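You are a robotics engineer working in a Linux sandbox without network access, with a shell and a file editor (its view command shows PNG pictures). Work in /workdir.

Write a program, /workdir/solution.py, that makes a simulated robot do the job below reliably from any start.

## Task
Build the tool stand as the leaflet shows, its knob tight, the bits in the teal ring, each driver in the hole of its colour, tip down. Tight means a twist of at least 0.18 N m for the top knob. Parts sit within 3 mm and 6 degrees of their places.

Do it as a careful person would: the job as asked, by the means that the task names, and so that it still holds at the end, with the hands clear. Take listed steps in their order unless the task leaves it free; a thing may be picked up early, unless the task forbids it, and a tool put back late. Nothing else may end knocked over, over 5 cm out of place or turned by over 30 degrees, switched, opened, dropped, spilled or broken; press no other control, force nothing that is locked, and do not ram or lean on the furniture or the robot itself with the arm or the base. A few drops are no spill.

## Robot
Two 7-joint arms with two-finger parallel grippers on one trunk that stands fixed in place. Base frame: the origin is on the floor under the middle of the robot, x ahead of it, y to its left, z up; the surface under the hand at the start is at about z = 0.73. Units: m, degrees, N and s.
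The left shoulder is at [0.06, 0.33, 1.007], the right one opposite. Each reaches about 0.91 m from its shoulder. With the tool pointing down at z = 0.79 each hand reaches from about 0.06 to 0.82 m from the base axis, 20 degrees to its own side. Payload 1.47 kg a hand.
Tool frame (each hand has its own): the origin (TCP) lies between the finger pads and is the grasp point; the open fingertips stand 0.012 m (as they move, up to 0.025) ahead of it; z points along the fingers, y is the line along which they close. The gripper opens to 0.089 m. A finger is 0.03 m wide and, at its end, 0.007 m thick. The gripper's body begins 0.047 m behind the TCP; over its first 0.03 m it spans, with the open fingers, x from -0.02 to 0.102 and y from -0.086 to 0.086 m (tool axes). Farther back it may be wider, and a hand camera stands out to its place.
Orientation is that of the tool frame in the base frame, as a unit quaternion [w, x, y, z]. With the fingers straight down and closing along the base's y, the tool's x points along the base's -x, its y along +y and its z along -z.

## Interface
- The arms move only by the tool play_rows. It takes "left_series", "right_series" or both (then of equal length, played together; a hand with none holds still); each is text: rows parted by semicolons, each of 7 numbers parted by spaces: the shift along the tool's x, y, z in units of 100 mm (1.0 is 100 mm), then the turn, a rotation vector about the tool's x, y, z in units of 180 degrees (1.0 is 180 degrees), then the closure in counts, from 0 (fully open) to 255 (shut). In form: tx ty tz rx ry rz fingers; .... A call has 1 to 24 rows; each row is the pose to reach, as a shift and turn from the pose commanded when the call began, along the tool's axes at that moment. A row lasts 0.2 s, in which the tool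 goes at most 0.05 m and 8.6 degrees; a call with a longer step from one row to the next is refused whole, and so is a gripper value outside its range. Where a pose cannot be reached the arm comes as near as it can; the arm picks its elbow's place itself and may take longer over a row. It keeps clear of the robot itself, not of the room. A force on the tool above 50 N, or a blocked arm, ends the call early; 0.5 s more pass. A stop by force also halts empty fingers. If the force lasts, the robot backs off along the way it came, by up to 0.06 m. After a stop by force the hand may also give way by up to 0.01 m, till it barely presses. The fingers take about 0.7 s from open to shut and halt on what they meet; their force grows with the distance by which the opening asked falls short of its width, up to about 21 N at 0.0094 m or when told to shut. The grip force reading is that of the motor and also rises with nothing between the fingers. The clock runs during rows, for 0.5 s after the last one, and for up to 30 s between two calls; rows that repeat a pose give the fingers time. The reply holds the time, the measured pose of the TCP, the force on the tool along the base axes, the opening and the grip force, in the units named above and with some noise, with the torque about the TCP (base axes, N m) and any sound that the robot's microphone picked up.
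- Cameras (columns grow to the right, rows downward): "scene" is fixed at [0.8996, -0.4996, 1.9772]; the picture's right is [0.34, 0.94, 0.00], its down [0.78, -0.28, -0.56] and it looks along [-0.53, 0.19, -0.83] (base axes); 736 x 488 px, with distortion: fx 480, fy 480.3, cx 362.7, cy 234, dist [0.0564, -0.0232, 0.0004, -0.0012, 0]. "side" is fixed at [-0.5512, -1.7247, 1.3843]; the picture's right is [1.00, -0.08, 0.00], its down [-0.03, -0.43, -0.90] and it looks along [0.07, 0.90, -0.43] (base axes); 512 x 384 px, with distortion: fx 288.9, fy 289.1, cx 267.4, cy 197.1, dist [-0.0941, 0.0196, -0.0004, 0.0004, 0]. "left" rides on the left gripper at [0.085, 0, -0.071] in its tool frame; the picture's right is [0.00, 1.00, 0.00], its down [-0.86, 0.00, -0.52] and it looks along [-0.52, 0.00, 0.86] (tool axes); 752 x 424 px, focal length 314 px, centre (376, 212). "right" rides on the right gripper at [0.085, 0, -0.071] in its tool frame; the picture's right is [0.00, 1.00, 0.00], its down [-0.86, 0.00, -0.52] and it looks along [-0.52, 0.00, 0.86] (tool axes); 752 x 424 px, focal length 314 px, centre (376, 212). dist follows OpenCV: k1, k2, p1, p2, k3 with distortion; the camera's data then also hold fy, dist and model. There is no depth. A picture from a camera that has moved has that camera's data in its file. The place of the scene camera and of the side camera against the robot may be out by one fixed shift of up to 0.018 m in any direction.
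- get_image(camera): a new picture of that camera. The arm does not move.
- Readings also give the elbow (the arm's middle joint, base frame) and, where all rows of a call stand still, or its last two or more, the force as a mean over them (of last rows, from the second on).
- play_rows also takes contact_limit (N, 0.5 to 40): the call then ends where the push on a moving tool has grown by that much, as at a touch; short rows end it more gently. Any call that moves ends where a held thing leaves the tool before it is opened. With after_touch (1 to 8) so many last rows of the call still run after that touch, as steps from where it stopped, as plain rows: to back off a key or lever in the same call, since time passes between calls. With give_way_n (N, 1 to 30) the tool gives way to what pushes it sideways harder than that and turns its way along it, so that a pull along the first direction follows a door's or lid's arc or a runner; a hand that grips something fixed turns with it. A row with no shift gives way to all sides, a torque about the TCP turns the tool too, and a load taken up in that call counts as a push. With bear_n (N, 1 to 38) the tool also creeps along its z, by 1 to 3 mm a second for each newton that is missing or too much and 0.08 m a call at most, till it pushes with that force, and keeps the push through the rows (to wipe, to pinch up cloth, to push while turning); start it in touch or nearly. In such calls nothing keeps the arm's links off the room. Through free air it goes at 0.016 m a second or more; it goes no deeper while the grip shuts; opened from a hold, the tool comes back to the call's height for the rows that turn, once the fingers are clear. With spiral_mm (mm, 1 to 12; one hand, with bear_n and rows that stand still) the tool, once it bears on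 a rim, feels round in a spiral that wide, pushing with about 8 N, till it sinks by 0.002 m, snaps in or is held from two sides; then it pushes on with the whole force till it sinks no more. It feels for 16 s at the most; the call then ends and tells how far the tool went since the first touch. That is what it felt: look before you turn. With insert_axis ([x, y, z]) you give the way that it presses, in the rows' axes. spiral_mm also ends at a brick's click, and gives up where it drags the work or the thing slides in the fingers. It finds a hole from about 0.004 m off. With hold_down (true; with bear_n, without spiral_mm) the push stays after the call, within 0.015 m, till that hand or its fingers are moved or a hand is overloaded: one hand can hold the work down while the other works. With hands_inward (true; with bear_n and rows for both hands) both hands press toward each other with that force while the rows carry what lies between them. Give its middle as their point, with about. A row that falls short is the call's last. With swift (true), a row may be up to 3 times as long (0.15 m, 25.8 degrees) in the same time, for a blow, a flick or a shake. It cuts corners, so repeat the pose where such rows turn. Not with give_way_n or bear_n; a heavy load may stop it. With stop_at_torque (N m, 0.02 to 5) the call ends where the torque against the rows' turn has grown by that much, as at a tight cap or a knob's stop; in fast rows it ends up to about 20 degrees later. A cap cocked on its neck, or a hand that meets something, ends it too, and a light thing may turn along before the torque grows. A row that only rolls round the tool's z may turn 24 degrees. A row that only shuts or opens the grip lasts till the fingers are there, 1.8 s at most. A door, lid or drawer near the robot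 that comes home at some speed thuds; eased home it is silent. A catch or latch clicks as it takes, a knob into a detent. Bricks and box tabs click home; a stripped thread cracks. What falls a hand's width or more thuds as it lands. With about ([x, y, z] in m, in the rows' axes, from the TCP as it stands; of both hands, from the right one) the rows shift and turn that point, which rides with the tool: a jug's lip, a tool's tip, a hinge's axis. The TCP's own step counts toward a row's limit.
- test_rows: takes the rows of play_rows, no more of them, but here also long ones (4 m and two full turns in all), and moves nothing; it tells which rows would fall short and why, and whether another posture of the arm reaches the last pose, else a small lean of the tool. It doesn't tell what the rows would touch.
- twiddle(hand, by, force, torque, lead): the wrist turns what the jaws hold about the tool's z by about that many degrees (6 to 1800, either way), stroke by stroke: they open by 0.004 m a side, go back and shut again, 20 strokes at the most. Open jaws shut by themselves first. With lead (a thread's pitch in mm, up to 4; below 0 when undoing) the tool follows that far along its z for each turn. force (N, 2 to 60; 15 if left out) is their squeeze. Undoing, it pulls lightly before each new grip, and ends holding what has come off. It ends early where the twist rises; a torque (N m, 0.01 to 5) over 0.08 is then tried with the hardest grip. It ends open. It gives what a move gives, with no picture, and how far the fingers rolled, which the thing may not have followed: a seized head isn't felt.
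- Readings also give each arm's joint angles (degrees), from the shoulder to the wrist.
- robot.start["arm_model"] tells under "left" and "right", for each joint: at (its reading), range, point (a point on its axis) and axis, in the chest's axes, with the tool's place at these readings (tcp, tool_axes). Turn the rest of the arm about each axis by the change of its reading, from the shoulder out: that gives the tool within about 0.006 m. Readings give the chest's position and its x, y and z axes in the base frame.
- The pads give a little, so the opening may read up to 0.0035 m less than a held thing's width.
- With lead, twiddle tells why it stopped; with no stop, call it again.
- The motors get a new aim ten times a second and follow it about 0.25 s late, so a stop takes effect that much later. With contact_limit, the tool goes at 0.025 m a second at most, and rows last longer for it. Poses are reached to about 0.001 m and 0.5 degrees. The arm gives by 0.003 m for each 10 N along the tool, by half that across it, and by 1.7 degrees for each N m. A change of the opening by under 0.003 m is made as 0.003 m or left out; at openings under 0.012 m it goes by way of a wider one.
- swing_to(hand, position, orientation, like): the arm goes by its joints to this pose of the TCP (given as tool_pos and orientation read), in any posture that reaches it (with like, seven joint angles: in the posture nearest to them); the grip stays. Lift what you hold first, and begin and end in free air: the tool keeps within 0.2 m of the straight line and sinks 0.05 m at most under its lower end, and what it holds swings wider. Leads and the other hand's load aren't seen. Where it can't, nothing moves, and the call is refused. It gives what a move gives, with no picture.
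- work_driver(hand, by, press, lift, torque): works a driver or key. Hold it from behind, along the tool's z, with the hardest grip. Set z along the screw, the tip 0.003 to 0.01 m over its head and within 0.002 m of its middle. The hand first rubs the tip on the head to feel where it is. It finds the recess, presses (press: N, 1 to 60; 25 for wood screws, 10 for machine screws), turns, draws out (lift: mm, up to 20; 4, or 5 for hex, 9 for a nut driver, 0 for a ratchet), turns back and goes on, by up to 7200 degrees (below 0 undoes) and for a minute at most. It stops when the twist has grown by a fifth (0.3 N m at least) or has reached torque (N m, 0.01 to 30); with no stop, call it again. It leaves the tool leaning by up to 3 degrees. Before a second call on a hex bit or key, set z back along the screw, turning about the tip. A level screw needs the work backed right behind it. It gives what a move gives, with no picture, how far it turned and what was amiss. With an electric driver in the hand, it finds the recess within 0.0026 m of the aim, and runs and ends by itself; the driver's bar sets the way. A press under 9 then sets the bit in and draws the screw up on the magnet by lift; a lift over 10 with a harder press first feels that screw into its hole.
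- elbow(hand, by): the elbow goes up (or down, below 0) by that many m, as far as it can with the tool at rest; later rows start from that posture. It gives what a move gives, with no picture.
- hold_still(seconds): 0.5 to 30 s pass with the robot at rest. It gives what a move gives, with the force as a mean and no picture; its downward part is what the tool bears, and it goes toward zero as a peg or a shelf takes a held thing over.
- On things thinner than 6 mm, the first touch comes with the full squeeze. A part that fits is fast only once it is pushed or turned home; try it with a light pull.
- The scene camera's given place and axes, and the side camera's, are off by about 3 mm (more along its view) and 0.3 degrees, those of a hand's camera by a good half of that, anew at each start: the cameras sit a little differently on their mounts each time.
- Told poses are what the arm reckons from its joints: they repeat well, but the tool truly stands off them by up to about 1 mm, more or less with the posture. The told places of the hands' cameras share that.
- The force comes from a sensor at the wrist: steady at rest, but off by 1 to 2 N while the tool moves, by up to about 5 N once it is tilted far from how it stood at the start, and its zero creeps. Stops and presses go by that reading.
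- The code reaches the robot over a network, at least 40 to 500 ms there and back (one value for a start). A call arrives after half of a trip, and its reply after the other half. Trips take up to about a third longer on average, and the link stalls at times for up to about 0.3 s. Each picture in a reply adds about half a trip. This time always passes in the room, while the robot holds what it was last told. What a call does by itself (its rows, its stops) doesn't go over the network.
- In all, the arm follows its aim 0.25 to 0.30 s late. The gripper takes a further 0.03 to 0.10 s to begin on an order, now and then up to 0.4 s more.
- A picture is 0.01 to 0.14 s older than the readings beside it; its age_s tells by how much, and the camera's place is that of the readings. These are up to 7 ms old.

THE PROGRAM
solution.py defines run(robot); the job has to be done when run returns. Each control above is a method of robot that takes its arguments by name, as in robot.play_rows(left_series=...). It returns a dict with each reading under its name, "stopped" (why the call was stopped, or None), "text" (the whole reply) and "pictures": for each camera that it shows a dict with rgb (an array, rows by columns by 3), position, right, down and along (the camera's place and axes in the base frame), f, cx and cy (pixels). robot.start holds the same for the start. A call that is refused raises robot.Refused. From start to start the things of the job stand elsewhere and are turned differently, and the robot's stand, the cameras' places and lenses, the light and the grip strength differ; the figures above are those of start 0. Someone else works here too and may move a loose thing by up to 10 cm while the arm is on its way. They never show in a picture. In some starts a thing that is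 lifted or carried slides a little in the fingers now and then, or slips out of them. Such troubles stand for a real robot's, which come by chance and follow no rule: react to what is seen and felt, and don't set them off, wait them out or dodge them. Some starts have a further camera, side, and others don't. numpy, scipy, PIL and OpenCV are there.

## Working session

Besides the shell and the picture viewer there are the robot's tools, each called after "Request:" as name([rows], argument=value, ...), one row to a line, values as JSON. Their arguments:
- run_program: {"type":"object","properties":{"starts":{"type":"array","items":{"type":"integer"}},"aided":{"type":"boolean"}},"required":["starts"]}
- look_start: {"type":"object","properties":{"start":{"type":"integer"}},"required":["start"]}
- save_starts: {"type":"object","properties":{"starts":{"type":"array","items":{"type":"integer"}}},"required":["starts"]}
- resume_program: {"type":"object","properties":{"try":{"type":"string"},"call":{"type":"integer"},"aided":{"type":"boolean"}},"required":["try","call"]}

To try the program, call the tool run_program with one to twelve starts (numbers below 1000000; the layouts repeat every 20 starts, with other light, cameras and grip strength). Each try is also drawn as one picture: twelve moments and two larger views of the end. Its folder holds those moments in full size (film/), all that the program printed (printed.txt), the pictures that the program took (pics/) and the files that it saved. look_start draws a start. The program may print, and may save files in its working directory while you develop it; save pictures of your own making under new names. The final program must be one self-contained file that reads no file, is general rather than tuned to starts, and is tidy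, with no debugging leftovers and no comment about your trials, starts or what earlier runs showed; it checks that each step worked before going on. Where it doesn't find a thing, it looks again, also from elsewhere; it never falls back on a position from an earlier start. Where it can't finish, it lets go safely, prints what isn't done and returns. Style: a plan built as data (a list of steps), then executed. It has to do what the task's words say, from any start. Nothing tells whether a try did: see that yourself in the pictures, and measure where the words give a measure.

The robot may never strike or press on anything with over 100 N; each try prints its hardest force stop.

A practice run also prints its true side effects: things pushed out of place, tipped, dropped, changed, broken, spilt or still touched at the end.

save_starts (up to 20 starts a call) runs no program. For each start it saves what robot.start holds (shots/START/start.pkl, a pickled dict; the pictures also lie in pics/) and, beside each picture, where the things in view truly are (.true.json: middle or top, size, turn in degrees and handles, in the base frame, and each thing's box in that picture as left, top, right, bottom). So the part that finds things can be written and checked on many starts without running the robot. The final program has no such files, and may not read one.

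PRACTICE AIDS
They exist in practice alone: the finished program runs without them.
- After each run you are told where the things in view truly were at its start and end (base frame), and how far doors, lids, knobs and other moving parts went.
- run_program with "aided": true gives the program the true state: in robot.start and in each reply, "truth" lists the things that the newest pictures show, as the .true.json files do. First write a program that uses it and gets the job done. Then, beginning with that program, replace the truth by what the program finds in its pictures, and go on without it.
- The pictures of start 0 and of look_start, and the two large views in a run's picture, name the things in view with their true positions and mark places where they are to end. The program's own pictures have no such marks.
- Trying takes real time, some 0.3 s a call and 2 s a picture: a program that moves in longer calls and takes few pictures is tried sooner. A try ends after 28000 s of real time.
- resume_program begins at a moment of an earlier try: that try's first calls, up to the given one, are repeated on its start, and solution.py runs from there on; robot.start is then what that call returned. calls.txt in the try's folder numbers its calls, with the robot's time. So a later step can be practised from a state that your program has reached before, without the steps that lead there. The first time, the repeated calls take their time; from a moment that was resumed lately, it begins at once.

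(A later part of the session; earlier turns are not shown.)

```bash
cd /workdir && cat src/e_arm.py; sed -n 1,330p src/f_bench.py
```

```text
# ---------------------------------------------------------------- arms

class Mishap(Exception):
    """A step did not go as planned; it may be tried again."""


def between(start, end, sweep=None, stride=0.04, twist=8.0):
    """Evenly spaced poses from after the start to the end, turning by sweep about the vertical."""
    if sweep is None:
        sweep = wrapped(heading_of(end) - heading_of(start))
    rest = step_between(start, turn(Z, -sweep) @ end)[3:]
    way = end[:3, 3] - start[:3, 3]
    count = int(np.ceil(max(np.linalg.norm(way) / stride, np.hypot(sweep, np.degrees(np.linalg.norm(rest))) / twist, 0.5)))
    poses = []
    for share in np.arange(1, count + 1) / count:
        pose = turn(Z, share * sweep) @ nudged(start, np.r_[0, 0, 0, share * rest])
        pose[:3, 3] = start[:3, 3] + share * way
        poses.append(pose)
    return poses


class Arm:
    """An arm with its hand. While it has a load, hold is that part's pose in the tool's frame."""

    def __init__(self, robot, side):
        self.robot, self.side = robot, side
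        self.sense = 1 if side == "left" else -1
        self.shoulder = np.array([0.06, 0.33 * self.sense, 1.007])
        self.rest_pose = tool_at((0.30, 0.42 * self.sense, 1.04), 55 * self.sense)
        self.closure, self.mount = 0, CAMERA_MOUNT
        self.load, self.grip, self.hold = None, None, None
        self.bias = np.zeros(3)
        self.first_shot = robot.start["pictures"][side]
        self.read(robot.start)

    def read(self, reply):
        w, x, y, z = reply[f"{self.side}_orientation"]
        self.reported = np.array(reply[f"{self.side}_tool_pos"])
        self.pose = shift(*self.reported + self.bias)
        self.pose[:3, :3] = Rotation.from_quat([x, y, z, w]).as_matrix()
        self.opening = reply[f"{self.side}_opening"]
        self.force = np.array(reply[f"{self.side}_wrist_force"])
        self.torque = np.array(reply[f"{self.side}_wrist_torque"])
        self.joints = reply[f"{self.side}_joint angles"]
        return reply

    def shoot(self):
        return self.robot.get_image(camera=self.side)["pictures"][self.side]

    def look(self):
        picture = Picture(self.shoot(), self.mount, self.opening)
        self.pose = picture.tool
        self.bias += 0.3 * (self.pose[:3, 3] - self.reported - self.bias)
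        return picture

    def view_at(self, tool):
        return View(tool, self.first_shot, self.mount, FULL_OPENING)

    def outline(self, *openings):
        """Points all over the hand as it is and at these openings, and over its load, in the tool's frame."""
        points = [hand_points(opening) for opening in (self.opening, *openings)]
        return np.concatenate(points + ([carry(self.hold, self.load.shape.points)] if self.load else []))

    def rows(self, poses):
        steps, before = [], np.zeros(3)
        for pose in poses:
            step = step_between(self.pose, pose)
            twins = step[3:] + np.outer([0, -2 * np.pi, 2 * np.pi], unit(step[3:]))
            before = twins[np.linalg.norm(twins - before, axis=1).argmin()]
            steps.append(np.r_[step[:3], before])
        series = "; ".join(" ".join(f"{value:.6f}" for value in (*step[:3] * 10, *step[3:] / np.pi))
                           + f" {self.closure}" for step in steps)
        return {f"{self.side}_series": series}

    def follow(self, poses, **options):
        """Plays poses; returns why the arm stopped early, or None."""
        for first in range(0, len(poses), 24):
            batch = poses[first:first + 24]
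            reply = self.read(self.robot.play_rows(**self.rows(batch), **options))
            if reply["stopped"]:
                return reply["stopped"]
            if "out of reach" in reply["text"] and distance_between(self.pose, batch[-1]) > 3 * MM:
                return "out of reach"
        return None

    def move(self, *poses, stride=0.04, **options):
        """Goes in straight lines through these poses."""
        legs = [between(a, b, stride=stride) for a, b in zip([self.pose, *poses], poses)]
        return self.follow(sum(legs, []), **options)

    def set_opening(self, opening):
        self.closure = int(np.clip(round(255 * (1 - opening / FULL_OPENING)), 0, 255))

    def open_to(self, opening):
        self.set_opening(opening)
        self.follow([self.pose] * 2)

    @property
    def still_holds(self):
        return self.opening > 0.5 * self.grip.width * MM

    def swing(self, tool):
        """Goes to a pose high in the air and ends with the elbow up and the wrist at ease."""
        like = [-self.sense * self.bearing(tool), -20, 0, 130, 0, 70, self.winding(tool) - 175]
        orientation = np.roll(Rotation.from_matrix(tool[:3, :3]).as_quat(), 1)
        try:
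            self.read(self.robot.swing_to(hand=self.side, position=tool[:3, 3].tolist(),
                                          orientation=orientation.tolist(), like=[float(angle) for angle in like]))
        except self.robot.Refused:
            self.move(tool)

    def can_follow(self, poses):
        picked = [poses[k] for k in np.unique(np.linspace(0, len(poses) - 1, 24).round().astype(int))]
        try:
            return "fall short" not in self.robot.test_rows(**self.rows(picked))["text"]
        except self.robot.Refused:
            return False

    def bearing(self, tool):
        wrist = carry(tool, (0, 0, -0.247)) - self.shoulder
        return np.degrees(np.arctan2(wrist[1], wrist[0]))

    def winding(self, tool, near=175):
        """The wrist's turn at a pose: about 0 to 360 degrees from one of its stops to the other."""
        return near + wrapped(self.sense * (heading_of(tool) - self.bearing(tool)) - near)

    @property
    def wound(self):
        return self.winding(self.pose, self.joints[6] + 175)

    @property
    def askew(self):
        """How far the shoulder has drifted from the posture with the elbow up, in degrees."""
        return abs(self.joints[0] + self.sense * self.bearing(self.pose))

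    def sweep(self, start, end, wound):
        """The turn about the vertical between two poses that keeps the wrist off its stops."""
        return self.sense * (self.winding(end) - wound) + self.bearing(end) - self.bearing(start)

    def strain(self, tool):
        """How awkward a pose is for this arm; infinite where it is out of reach."""
        toward = self.shoulder - carry(tool, (0, 0, -0.247))
        span = np.linalg.norm(toward - 0.076 * unit(toward - tool[:3, 2] * (toward @ tool[:3, 2])))
        if not 0.15 < span < 0.644:
            return np.inf
        wound = self.winding(tool)
        if not 6 < wound < 335:
            return np.inf
        return (max(0, span - 0.59) / 0.025) ** 2 + (max(0, 0.25 - span) / 0.04) ** 2 \
            + (max(0, 25 - wound) / 20) ** 2 + max(0, wound - 60) / 200 + (max(0, -self.sense * tool[1, 3]) / 0.14) ** 2


# ---------------------------------------------------------------- room to move

class Relief:
    """All that stands on the ground. What stays above its heights can come and go straight up."""
    CELL, CORNER, SIZE = 2 * MM, np.array([0.0, -0.8]), (500, 800)

    def __init__(self, bodies, ground=TABLE):
        self.ground, self.solids, self.widened = np.full(self.SIZE, ground, np.float32), [], {}
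        for body in bodies:
            for (normals, offsets), corners in zip(body.shape.solids, body.shape.corners):
                normals = normals @ body.pose[:3, :3].T
                scale = np.where(normals[:, 2] > 0.95, 10, 1)
                self.solids.append((carry(body.pose, corners), normals.T * scale, (offsets + normals @ body.pose[:3, 3]) * scale))
        self.solids.sort(key=lambda solid: solid[0][:, 2].max())
        self.bounds = np.reshape([(corners.min(0), corners.max(0)) for corners, _, _ in self.solids], (-1, 2, 3))
        heights = np.zeros(self.SIZE, np.float32)
        for corners, _, _ in self.solids:
            cv2.fillConvexPoly(heights, cv2.convexHull(np.int32(np.c_[self.cells(corners)[::-1]])), float(corners[:, 2].max()))
        self.heights = np.maximum(heights, self.ground)

    def cells(self, points):
        index = np.clip(np.round((points[..., :2] - self.CORNER) / self.CELL).astype(int), 0, np.array(self.SIZE) - 1)
        return index[..., 0], index[..., 1]

    def under(self, points, margin=0.0):
        """The height of the tallest thing within a margin of each point."""
        count = round(margin / self.CELL)
        if count not in self.widened:
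            disc = cv2.getStructuringElement(cv2.MORPH_ELLIPSE, (2 * count + 1,) * 2)
            self.widened[count] = cv2.dilate(self.heights, disc)
        return self.widened[count][self.cells(points)]

    def with_stray(self, kind):
        """Makes room for a bit or driver that may stand or lean anywhere."""
        length = kind.height * MM
        spread = cv2.dilate(self.heights, np.ones((1 + int(length / 2 / self.CELL),) * 2))
        self.heights, self.widened = np.maximum(self.heights, np.minimum(spread + 0.8 * length, TABLE + 0.2)), {}
        return self

    def room(self, points):
        """How far the bare table reaches round each point."""
        bare = np.uint8(self.heights < TABLE + MM)
        return cv2.distanceTransform(bare, cv2.DIST_L2, 5)[self.cells(points)] * self.CELL

    def shortfall(self, points, margin=0.0):
        """How far these points must rise to clear all that stands within a margin of them."""
        return float(np.max(self.under(points, margin) - points[:, 2]))

    def clearance(self, points, limit=0.024):
        """How near these points come to anything, up to a limit; height over a level face counts tenfold."""
        points = points[self.under(points, limit) + limit / 10 > points[:, 2]]
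        if len(points):
            limit = min(limit, 10 * np.min(points[:, 2] - self.ground[self.cells(points)]))
            lows, highs = self.bounds[:, 0] - limit, self.bounds[:, 1] + limit
            for k in np.flatnonzero(np.all((lows < points.max(0)) & (highs > points.min(0)), 1)):
                if limit > 0:
                    near, (_, normals, offsets) = points[np.all((points > lows[k]) & (points < highs[k]), 1)], self.solids[k]
                    limit = (near @ normals - offsets).max(1).min(initial=limit)
        return limit

    def crowding(self, points):
        """0 with room all round, more where it is tight, infinite where the points would touch."""
        clearance = self.clearance(points)
        return 0.024 / max(clearance, MM) - 1 if clearance > 0 else np.inf

    def way_out(self, points, directions, least=0.0):
        """The shortest shift in one of these directions after which the points can go straight up, or None."""
        for distance in np.arange(4 * MM, 0.12, 4 * MM):
            directions = [way for way in directions if self.clearance(points + distance * way, MM) > 0]
            for way in directions:
                if distance >= least and self.shortfall(points + distance * way) < 0:
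                    return distance * way
        return None


def ground_round(post, leaflet):
    """The heights of the table, of the things beside the mat, and of the leaflet, which leans back from its foot."""
    x, y = (Relief.CORNER[k] + Relief.CELL * np.arange(Relief.SIZE[k]) for k in (0, 1))
    beside = np.select([np.abs(y - post[1]) > 0.52, np.abs(y - post[1]) > 0.40], [0.105, 0.035])
    foot = leaflet[0, 3] + leaflet[0, 1] / leaflet[1, 1] * np.clip(y - leaflet[1, 3], -0.21, 0.21) - 5 * MM
    return TABLE + np.maximum(beside, np.clip(np.tan(np.radians(LEAFLET_SLOPE)) * (x[:, None] - foot), 0, 0.3))


def within_a_row(a, b):
    step = step_between(a, b)
    return np.linalg.norm(step[:3]) < 0.036 and np.degrees(np.linalg.norm(step[3:])) < 8.1


def route(arm, start, end, wound, relief, points):
    """Poses from start to end: straight up, over whatever is or may come in the way, straight down."""
    def clear_height(pose):
        placed = carry(pose, points)
        return pose[2, 3] + max(0, relief.shortfall(placed, 12 * MM) + 0.012, TABLE + 0.04 - placed[:, 2].min())

    way = [start] + between(start, end, arm.sweep(start, end, wound), stride=0.01, twist=4)
    needed = np.array([clear_height(pose) for pose in way])
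    needed = np.maximum(needed, np.maximum(np.r_[needed[1:], 0], np.r_[0, needed[:-1]]))
    heights = np.minimum(np.maximum.accumulate(needed), np.maximum.accumulate(needed[::-1])[::-1])
    for order in (slice(None), slice(None, None, -1)):
        slope = 0.02 * np.arange(len(way))
        heights[order] = np.maximum.accumulate(heights[order] + slope) - slope
    way = [raised(pose, height - pose[2, 3]) for pose, height in zip(way, heights)]
    poses = [start]
    for pose, following in zip(way, way[1:] + [None]):
        if len(poses) == 1 or following is None or not within_a_row(poses[-1], following):
            poses += between(poses[-1], pose)
    return poses[1:] + between(poses[-1], end)


# ---------------------------------------------------------------- the bench and what is on it

LOOSE_PARTS = {"well disc": WELL_DISC, "colour disc": COLOUR_DISC, "teal ring": BIT_RING,
               "spacer tube": SPACER, "knob": KNOB}
MAT = (-0.205, 0.11), (-0.30, 0.30)
RESTING = (3, 3, 0.5, 0.05, 0.05, 2)
FIXED = (2, 2, 0.5, 0.05, 0.05, 0.3)
ANYHOW = (4, 4, 4, 8, 8, 8)


@dataclass(eq=False)
class Part(Body):
    """Its state is one of fixed, loose, racked, held, lost and placed; a lost part keeps the pose that it had last.

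    slot is a rod's place in the rack; misses holds the places where the part seemed to be and was not.
    """
    name: str = ""
    kind: Kind = None
    state: str = "lost"
    slot: np.ndarray = None
    colour: str = None
    misses: list = field(default_factory=list)

    @property
    def middle(self):
        return carry(self.pose, (0, 0, self.kind.height / 2 * MM))

    @property
    def points(self):
        return carry(self.pose, self.shape.points)

    def unmissed(self, places):
        """Whether the part may be at these places, for all that has been tried."""
        reach = (0.3 * self.kind.height if self.kind.is_rod else 15) * MM
        return sum((np.linalg.norm(places - miss, axis=-1) < reach for miss in self.misses), np.zeros(places.shape[:-1])) < 2


def new_part(name, kind, state="lost", slot=None):
    return Part(kind.shape, None, name, kind, state, slot)


class Bench:
    """The arms, and where everything is as far as they have seen."""

    def __init__(self, robot):
        self.robot = robot
        self.arms = [Arm(robot, side) for side in ("left", "right")]
        self.base, self.rack, self.leaflet = new_part("base", BASE), new_part("rack", RACK), new_part("leaflet", LEAFLET)
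        parts = [self.base, self.rack] + [new_part(name, kind) for name, kind in LOOSE_PARTS.items()]
        for word, kind, places in (("bit", BIT, RACK_BITS), ("driver", DRIVER, RACK_DRIVERS)):
            parts += [new_part(f"{word} {k + 1}", kind, "racked", shift(*np.array([*place, RACK_FLOOR]) * MM))
                      for k, place in enumerate(places)]
        self.parts = {part.name: part for part in parts}
        self.ground, self.hole_colours, self.record, self.care = TABLE, None, None, {}

    @property
    def post(self):
        return None if self.base.pose is None else self.base.pose[:3, 3]

    def in_state(self, *states):
        return [part for part in self.parts.values() if part.state in states and part.pose is not None]

    def bodies(self, *left_out):
        return [part for part in self.in_state("fixed", "loose", "racked", "placed") if part not in left_out]

    def loads(self):
        return [Body(arm.load.shape, arm.pose @ arm.hold) for arm in self.arms if arm.load is not None]

    def fill_rack(self):
        for part in self.parts.values():
            if part.state == "racked":
                part.pose = self.rack.pose @ part.slot

    def relief(self, *left_out):
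        return Relief(self.bodies(*left_out), self.ground)

    def airspace(self):
        """The relief with room for the rods whose places are not known."""
        relief = self.relief()
        for kind in {part.kind for part in self.in_state("lost") if part.kind.is_rod}:
            relief.with_stray(kind)
        return relief

    # ------------------------------------------------------------ moving about

    def other(self, arm):
        return self.arms[arm is self.arms[0]]

    def make_way(self, arm):
        if not self.resting(self.other(arm)):
            self.rest(self.other(arm))
        if arm.askew > 50 and arm.load is None:
            self.rest(arm)

    def travel(self, arm, end, opening=None):
        """Goes to a pose with the other arm out of the way."""
        self.make_way(arm)
        self.fly(arm, end, opening)

    def way_to(self, arm, end, opening=None):
        return route(arm, arm.pose, end, arm.wound, self.airspace(), arm.outline(opening or arm.opening))

    def fly(self, arm, end, opening=None):
        """The fingers open or close only once the hand is clear of what it was near. After a bump, all goes gently."""
        poses = self.way_to(arm, end, opening)
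        if opening is not None:
            if self.airspace().shortfall(carry(arm.pose, hand_points(opening)), 6 * MM) > 0:
                arm.follow(poses[:np.argmax([pose[2, 3] for pose in poses]) + 1])
                poses = self.way_to(arm, end, opening)
            arm.set_opening(opening)
        stop = arm.follow(poses, **self.care)
        if stop:
            if "force" in stop or "blocked" in stop:
                self.care = {"contact_limit": 10}
            raise Mishap(f"the {arm.side} arm stopped on its way: {stop}")

    def back_out(self, arm):
        """Takes a hand and its load from under whatever is above them."""
        start = raised(arm.pose, 3 * MM)
        directions = [Z, *unit(np.c_[polar(1, np.arange(0, 360, 20)), np.full(18, 0.25)])]
        way = self.relief().way_out(carry(start, arm.outline()), directions)
        log("back out", None if way is None else way / MM)
        if way is not None and way[:2].any():
            arm.move(start, shift(*way) @ start, stride=4 * MM, contact_limit=5)

    def resting(self, arm):
        return distance_between(arm.pose, arm.rest_pose) < 0.02

    def rest(self, arm):
        try:
            self.fly(arm, arm.rest_pose)
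        except Mishap:
            arm.move(raised(arm.pose, max(0, 1.0 - arm.pose[2, 3])))
        if arm.askew > 15 or not self.resting(arm):
            arm.swing(arm.rest_pose)

    # ------------------------------------------------------------ looking

    def look(self, arm):
        return arm.look().balance(self.post)

    def nearest_arms(self, place):
        empty = [arm for arm in self.arms if arm.load is None]
        return sorted(empty, key=lambda arm: np.linalg.norm(arm.shoulder - place) + 0.15 * self.resting(arm))

    def views_of(self, place, height, arms, swings=(25, 75, 130)):
        """Pictures of a place from this height above it, taken from one side after another."""
        for arm, swing in itertools.product(arms, swings):
            heading = arm.bearing(shift(*place) @ DOWN) + arm.sense * swing
            pose = tool_at(place + [*polar(-0.3 * height + 0.025, heading), height], heading, 0)
            pose = raised(pose, max(0, self.airspace().shortfall(carry(pose, hand_points(FULL_OPENING)), 12 * MM) + 0.012))
            if arm.strain(pose) < np.inf:
                self.travel(arm, pose, FULL_OPENING)
                yield self.look(arm)

    def overviews(self):
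        """Pictures of the whole mat, the most useful first."""
        left, right = self.arms
        for arm, x, y, z, heading, tilt in [
                (left, -0.10, 0.13, 1.00, 5, 15), (right, -0.10, -0.19, 1.00, -5, 15),
                (right, 0.0, -0.33, 0.98, -25, 5), (left, -0.03, 0.06, 0.98, -10, 5),
                (left, -0.02, 0.28, 0.97, 30, 10), (left, -0.17, 0.2, 0.97, 20, 20),
                (right, -0.17, -0.08, 0.97, 0, 20), (right, -0.05, -0.10, 0.99, -40, 0)]:
            pose = tool_at((self.post[0] + x, self.post[1] + y, z), heading, tilt)
            if arm.winding(pose, 0) < 12:
                pose = tool_at(pose[:3, 3], arm.bearing(pose) + 20 * arm.sense, tilt)
            if arm.strain(pose) < np.inf:
                self.travel(arm, pose, FULL_OPENING)
                yield self.look(arm)

    def choose_views(self, targets, aims, count, relief, others):
        """Arms and poses that show these points, each as near as there is room and where it adds most to the others."""
        hand, options, chosen = hand_points(FULL_OPENING), [], []
        for aim, heading, tilt in itertools.product(aims, range(0, 360, 20), (5, -15, -32)):
            for distance in (0.13, 0.16, 0.19, 0.22, 0.26, 0.3):
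                pose = tool_at(aim, heading, tilt) @ shift(*-CAMERA_MOUNT[:3, 3] - distance * carry(turn(Y, -20), Z))
                arms = [arm for arm in self.arms if arm.strain(pose) < 6]
                if arms and relief.shortfall(carry(pose, hand), 12 * MM) < -0.02:
                    view = arms[0].view_at(pose)
                    worth = view.shows(targets, others) / np.linalg.norm(view.eye - targets, axis=1)
                    worth *= 0.5 + np.linalg.norm(unit(view.eye - aim)[:2])
                    options += [(arm, pose, unit(view.eye - targets), worth / (1 + arm.strain(pose) / 10)) for arm in arms]
                    break
        while options and len(chosen) < count:
            options.sort(key=lambda option: option[3].sum() * (0.9 if self.resting(option[0]) else 1))
            arm, pose, sights, seen = options.pop()
            chosen.append((arm, pose))
            for _, _, other_sights, worth in options:
                worth *= np.where(seen > 0, np.clip(np.linalg.norm(other_sights - sights, axis=1), 0.1, 0.6), 1)
        return chosen

    def visit(self, views):
        """The pictures from those of these views that can be reached, by their place in the list."""
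        order = [(self.resting(arm), arm.side, arm.winding(pose), k) for k, (arm, pose) in enumerate(views)]
        pictures = {}
        for *_, k in sorted(order):
            arm, pose = views[k]
            self.make_way(arm)
            if arm.can_follow(self.way_to(arm, pose, FULL_OPENING)):
                self.fly(arm, pose, FULL_OPENING)
                pictures[k] = self.look(arm)
        return pictures

    def close_ups(self, part, pose, count):
        """Pictures from several sides of a part that is thought to have this pose."""
        others, state = self.bodies(part), part.state
        part.pose, part.state = pose, "loose"
        targets = carry(pose, np.outer(np.linspace(0, part.kind.height, 9) * MM, Z))
        targets[:, 2] = np.maximum(targets[:, 2], TABLE + 2 * MM)
        try:
            return list(self.visit(self.choose_views(targets, [part.middle], count, self.airspace().with_stray(BIT), others)).values())
        finally:
            part.state = state

    # ------------------------------------------------------------ keeping track of things

    def track(self, parts, pictures, doubt, enough=0.5):
        """Moves these parts, as one, to where the pictures show them; tells whether they do."""
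        found = fit_about(shift(*parts[0].middle), parts, pictures, doubt, self.bodies(*parts) + self.loads())
```

```bash
cd /workdir && sed -n 330,600p src/f_bench.py
```

```text
        found = fit_about(shift(*parts[0].middle), parts, pictures, doubt, self.bodies(*parts) + self.loads())
        clear = found.support > enough and found.points > 8
        for part in parts * clear:
            part.pose = found.pose @ part.pose
        return clear

    def track_rack(self, picture):
        self.track([self.rack], [picture], FIXED)
        self.fill_rack()

    def track_stand(self, pictures, doubt=RESTING):
        """The stand is loose on the mat; the bits and drivers in it go along without being fitted."""
        before, placed = self.base.pose, self.in_state("placed")
        seen = self.track([self.base] + [part for part in placed if not part.kind.is_rod], pictures, doubt, 0.45)
        for part in placed:
            if part.kind.is_rod:
                part.pose = self.base.pose @ inverse(before) @ part.pose
        return seen

    def measure_stand(self, arm):
        """Finds the stand from close by, in this arm's own reckoning. The bare post shows only faintly how it is turned."""
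        pictures = list(self.views_of(self.post, 0.175, [arm], (15, 70))) or list(self.views_of(self.post, 0.175, [self.other(arm)]))
        if pictures and not self.track_stand(pictures):
            stand = [self.base] + self.in_state("placed")
            group, shifts = Group(stand, self.base.pose), grid((0, 0), (-0.12, 0.12), (-0.12, 0.12), 2 * MM) - TABLE * Z
            pose = shift(*shifts[sum(picture.rate(group, self.base.pose, shifts) for picture in pictures).argmax()]) @ self.base.pose
            pose = max((pose @ turn(Z, degrees) for degrees in range(-40, 41, 2)),
                       key=lambda turned: sum(picture.rate(group, turned, np.zeros((1, 3)))[0] for picture in pictures))
            for part, member in zip(stand, group.members):
                part.pose = pose @ member.pose
        if not all(self.track_stand(pictures, (*RESTING[:5], 6)) for _ in range(2)):
            raise Mishap("the stand is not clearly seen")

    def read_colours(self, spots, pictures):
        """Names eight colours; each of the spots gives the points of its colour for a picture."""
        samples = [[] for _ in spots]
        for picture in pictures:
            for found, place in zip(samples, spots):
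                points = place(picture)
                points = points[picture.shows(points, self.bodies())]
                found += list(picture.colours(points)) if len(points) else []
            if all(len(found) >= 12 for found in samples):
                log("colours", name_colours([np.median(found, 0) for found in samples]))
                return name_colours([np.median(found, 0) for found in samples])
        raise Mishap("not all colours can be seen")


# ---------------------------------------------------------------- finding the parts

def judge(kind, pose, pictures, doubt, others):
    """Fits a thing from this pose; the support of the result also counts its colour."""
    pose = fit(kind.shape, pose, pictures, doubt, others, reaches=(3, 1.5), turning=False).pose
    if kind.keyed:
        pose = best_turn(kind.shape, pose, pictures, others)
    found = fit(kind.shape, pose, pictures, doubt, others, reaches=(3, 2, 1, 1))
    match = max(tint(kind, carry(found.pose, kind.shape.spots), picture) for picture in pictures)
    return Fit(found.pose, found.support * (0.5 + 0.5 * match) * min(1, found.points / 50), found.points)


def spot(bench, part, picture, places, rests, state):
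    """Looks for a thing that stands at one of these places of the table in one of these rests."""
    kind, others, best = part.kind, bench.bodies(part), Fit(None, 0.62)
    for other in others:
        if other.kind is not RACK and other.slot is None and kind is not LEAFLET:
            places = places[np.linalg.norm(places - other.pose[:3, 3], axis=1) > 0.8 * (other.kind.radius + kind.radius) * MM]
    suspects = [found for rest in rests for found in search(kind, [rest], np.zeros(len(places), int), places, picture)]
    for _, pose in sorted(suspects, key=lambda suspect: -suspect[0])[:3]:
        doubt = (4, 4, 4, 3, 0.1, 2) if kind is LEAFLET else (4, 4, 0.5, 0.1, 0.1, 4)
        best = max(best, judge(kind, pose, [picture], doubt, others), key=lambda found: found.support)
    log("spot", part.name, round(best.support, 2), None if best.pose is None else (best.pose[:3, 3] / MM, round(yaw_of(best.pose))))
    if best.pose is not None:
        part.pose, part.state = best.pose, state


def find_fixtures(bench):
    """Measures how the cameras sit on the hands, and finds the base and the rack."""
    shots = {arm: [arm.first_shot] for arm in bench.arms}
    places = grid((0, 0), (0.25, 0.75), (-0.45, 0.35), 3 * MM)
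    for arm in bench.arms:
        arm.set_opening(FULL_OPENING)
        arm.move(raised(arm.pose, max(0, 1.04 - arm.pose[2, 3])))
        arm.swing(tool_at((0.36, 0.3 * arm.sense, 1.05), 15 * arm.sense))
    for x, y, tilt, spread in ((0.38, 0.2, 12, 0), (0.30, 0.15, 15, 16), (0.46, 0.15, 5, 40)):
        pictures = []
        for arm in bench.arms:
            arm.move(tool_at((x, y * arm.sense, 1.03), 0, tilt))
            shots[arm].append(arm.shoot())
            arm.mount = measure_mount(shots[arm])
            pictures.append(Picture(shots[arm][-1], arm.mount, arm.opening).balance((0.5, 0.0)))
        for fixture, picture in itertools.product((bench.base, bench.rack), pictures[::-1]):
            if fixture.pose is None:
                spot(bench, fixture, picture, places, [turn(Z, yaw) for yaw in range(-spread, spread + 1, 8)], "fixed")
        if bench.base.pose is not None and bench.rack.pose is not None:
            return bench.fill_rack()
    raise Mishap("the base or the rack was not found")


def find_leaflet(bench):
    """The leaflet stands behind the mat; unless it is seen, the hands keep to the mat."""
    places = grid(bench.post, (0.1, 0.26), (-0.15, 0.15), 3 * MM)
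    rests = [turn(Z, yaw) @ turn(Y, -LEAFLET_SLOPE) for yaw in range(-28, 29, 4)]
    bench.ground = ground_round(bench.post, shift(*bench.post + MAT[0][1] * X))
    for arm, x, y in zip(bench.arms[::-1] * 2, (-0.08, -0.08, -0.13, -0.13), (-0.08, 0.0, -0.16, 0.08)):
        bench.travel(arm, tool_at(bench.post + (x, y, 0.25), 0, -15), FULL_OPENING)
        spot(bench, bench.leaflet, bench.look(arm), places, rests, "fixed")
        if bench.leaflet.pose is not None:
            bench.ground = ground_round(bench.post, bench.leaflet.pose)
            return


def find_loose(bench):
    """Looks from one place after another until all the loose parts are found."""
    wanted, places = [bench.parts[name] for name in LOOSE_PARTS], grid(bench.post, (-0.25, 0.2), (-0.40, 0.40), 3 * MM)
    for picture in bench.overviews():
        for part in wanted:
            if part.pose is None:
                spot(bench, part, picture, places, [np.eye(4)], "loose")
        if all(part.pose is not None for part in wanted):
            return


def rests_of(kind):
    """Families of ways in which a part may lie: on either end, level or propped up, or on its side."""
    propped = [np.eye(4)] + [turn(np.r_[polar(1, toward), 0], lean) for lean in (8, 16, 26) for toward in range(0, 360, 30)]
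    families = [[rest @ turn(Y, lean) for rest in propped] for lean in (0, 180)]
    families += [[turn(Z, yaw) @ turn(Y, 90)] for yaw in range(0, 360, 20) if 90 in kind.leans]
    return [[rest @ shift(z=-kind.height / 2 * MM) for rest in family] for family in families]


def suspects_of(bench, part, pictures, places, guesses=()):
    """The fits to these pictures of a part that lies anyhow at one of these places or hangs on the post, the best first.

    A disc with its hub up also passes for one with its hub down, but not the other way round.
    """
    kind, others = part.kind, bench.bodies(part)
    ground, on_post = Relief(others).under, bench.post + np.outer(np.arange(BASE_TOP, STUD_TOP, 2) * MM, Z)
    trials = [(rests, *settle(kind, rests, places, ground)) for rests in rests_of(kind)]
    trials.append(([np.eye(4)], np.zeros(len(on_post), int), on_post))
    suspects = [found for trial in trials for picture in pictures for found in search(kind, *trial, picture)[:2]]
    poses = [*guesses, *(pose for _, pose in sorted(suspects, key=lambda suspect: -suspect[0])[:10])]
    fits = [judge(kind, pose, pictures, ANYHOW, others) for pose in poses]
    if fits:
        over = shift(z=kind.shape.rods[0][4] if kind.keyed else kind.height * MM) @ turn(Y, 180)
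        fits.append(judge(kind, max(fits, key=lambda found: found.support).pose @ over, pictures, ANYHOW, others))
    return sorted(fits, key=lambda found: -found.support - 0.04 * kind.keyed * found.pose[2, 2])


def come_to_rest(part, pose, relief):
    """Notes where a part lies, made level and set on the ground where it nearly is."""
    part.pose, part.state = pose, "loose"
    lean = lean_of(pose)
    if min(lean, 180 - lean) < 4:
        level = turn(unit(np.cross(pose[:3, 2], Z)), wrapped(lean, 180))
        part.pose = shift(*part.middle) @ level @ shift(*-part.middle) @ pose
    below = relief.under(part.points) - part.points[:, 2]
    sunk = below[below < 4 * MM].max(initial=-np.inf)
    part.pose = raised(part.pose, sunk if sunk > -3 * MM else 0)


def find_moved(bench, part):
    """Looks round the place where a loose part was last, then all over the bench, and checks each suspect from close by."""
    near = [] if part.pose is None else [np.r_[part.middle[:2], TABLE]]
    pictures = (picture for place in near for picture in bench.views_of(place, 0.22, bench.nearest_arms(place)[:1]))
    for picture in itertools.chain(pictures, bench.overviews()):
        for suspect in suspects_of(bench, part, [picture], grid(bench.post, (-0.25, 0.22), (-0.42, 0.42), 3 * MM))[:2]:
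            middle = carry(suspect.pose, (0, 0, part.kind.height / 2 * MM))
            log("suspect", round(suspect.support, 2), middle / MM, suspect.pose[:3, 2])
            if suspect.support > 0.45 and part.unmissed(middle):
                close_ups = bench.close_ups(part, suspect.pose, 3)
                places = grid(middle, (-0.04, 0.04), (-0.04, 0.04), 2 * MM)
                for found in suspects_of(bench, part, close_ups, places, [suspect.pose])[:1] if close_ups else []:
                    log("found", round(found.support, 2), carry(found.pose, (0, 0, part.kind.height / 2 * MM)) / MM, found.pose[:3, 2])
                    if found.support > 0.5:
                        return come_to_rest(part, found.pose, bench.relief(part))
                part.misses += [middle] * 2
    part.misses.clear()
    raise Mishap(f"the {part.name} is nowhere to be seen")


@dataclass
class Record:
    """Pictures of the bench, with the views that they were taken from and the poses that the rods had."""
    views: list
    pictures: dict
    poses: dict


def record_bench(bench, kind):
    """Takes the pictures against which a rod of this kind will show if it falls."""
    middle = (bench.post + bench.rack.pose[:3, 3]) / 2
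    targets = np.r_[grid(middle, (-0.1, 0.13), (-0.2, 0.2), 0.016), grid(middle, (-0.22, 0.2), (-0.3, 0.4), 0.035)]
    rim = np.c_[polar(0.052, np.arange(0, 360, 12)), np.zeros(30)]
    targets = np.concatenate([targets + 4 * MM * Z] + [bench.post + rim * scale + height * Z for scale, height in
                                                       ((1, 0.03), (1, 0.085), (0.6, 0.085), (0.6, 0.11))])
    aims = [bench.post + 0.05 * Z, middle, bench.rack.pose[:3, 3] + 0.03 * X]
    views = bench.choose_views(targets, aims, 8, bench.relief().with_stray(kind), bench.bodies())
    bench.record = Record(views, bench.visit(views), {part: part.pose for part in bench.bodies() if part.kind.is_rod})


def changes_for(bench, part):
    record, pictures = bench.record, bench.visit(bench.record.views)
    moved = [Body(rod.shape, pose) for rod, before in record.poses.items()
             if rod.state == "lost" or distance_between(before, rod.pose) > 0.01
             for pose in [before] + [rod.pose] * (rod.state != "lost")]
    log("CHANGES", part.name, {k: picture.number for k, picture in pictures.items()}, {k: picture.number for k, picture in record.pictures.items()})
    return [Changes(picture, record.pictures[k], bench.bodies(), moved, part) for k, picture in pictures.items() if k in record.pictures]


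def empty_holes(bench, kind):
    """The poses of a bit or driver in those holes of the rack and the stand that have none."""
    host, places, height = ("teal ring", BIT_HOLES, BIT_SEAT) if kind is BIT else ("colour disc", DRIVER_HOLES, DRIVER_SEAT)
    holes = [bench.parts[host].pose @ shift(*np.array([*place, height]) * MM) for place in places]
    holes += [bench.rack.pose @ part.slot for part in bench.parts.values() if part.kind is kind]
    return [hole for hole in holes if all(distance_between(hole, part.pose) > 5 * MM for part in bench.bodies())]


def look_closer(bench, part, suspect):
    """Checks a rod's suspected pose from close by; tells whether it is there, and if so notes how it lies."""
    kind, relief, pictures = part.kind, bench.relief(), bench.close_ups(part, suspect, 4 if part.kind is BIT else 3)
    middle = carry(suspect, (0, 0, np.mean(kind.stout) * MM))
    log("CLOSER", part.name, [picture.number for picture in pictures], middle.round(4).tolist(), suspect[:3, 2].round(3).tolist())
    floor = TABLE if relief.under(middle) > middle[2] + 0.01 else relief.under(middle)
    found = fit_rod(kind, middle, suspect[:3, 2], pictures, bench.bodies(), floor, empty_holes(bench, kind)) if pictures else Fit(None)
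    if found.support > 0.28:
        come_to_rest(part, found.pose, relief)
        log("found", round(found.support, 2), part.middle / MM, part.pose[:3, 2])
    else:
        part.misses += [middle] * 2
    return part.state != "lost"


def find_fallen(bench, part):
    """Looks for a bit or driver where it may have stayed, then by what has changed on the bench."""
    def allowed(points):
        return part.unmissed(points) & np.all(np.abs(points[..., :2] - bench.post[:2] + (0.08, 0)) < (0.28, 0.5), -1)

    def there(suspect):
        return allowed(carry(suspect, (0, 0, stout * MM))) and look_closer(bench, part, suspect)

    relief, stout = Relief(bench.bodies()), np.mean(part.kind.stout)
    below = [hole for hole in empty_holes(bench, part.kind) if np.linalg.norm((hole - part.pose)[:2, 3]) < 8 * MM]
    if any(map(there, below or [part.pose] * (relief.shortfall(part.points) > -8 * MM))):
        return
    views = changes_for(bench, part)
    for _ in range(4):
        merit, middle, axis = search_rod(part.kind, views, lambda points: relief.under(points, 2 * MM), allowed)
        log("suspect", round(merit, 2), None if middle is None else (middle / MM).round(), axis)
        if merit < 0.8 and there(bench.rack.pose @ part.slot) or merit > 0.2 and there(pose_along(middle, axis, stout)):
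            return
    part.misses.clear()
    raise Mishap(f"the {part.name} is nowhere to be seen")


def find_again(bench, part):
    """Finds a lost part. A rod that stands upright in the rack counts as racked, in whichever slot."""
    if not part.kind.is_rod:
        return find_moved(bench, part)
    find_fallen(bench, part)
    for other in bench.parts.values():
        if other.kind is part.kind and distance_between(bench.rack.pose @ other.slot, part.pose) < 2.5 * MM and lean_of(part.pose) < 4:
            part.slot, other.slot, part.state = other.slot, part.slot, "racked"
            return bench.fill_rack()
```

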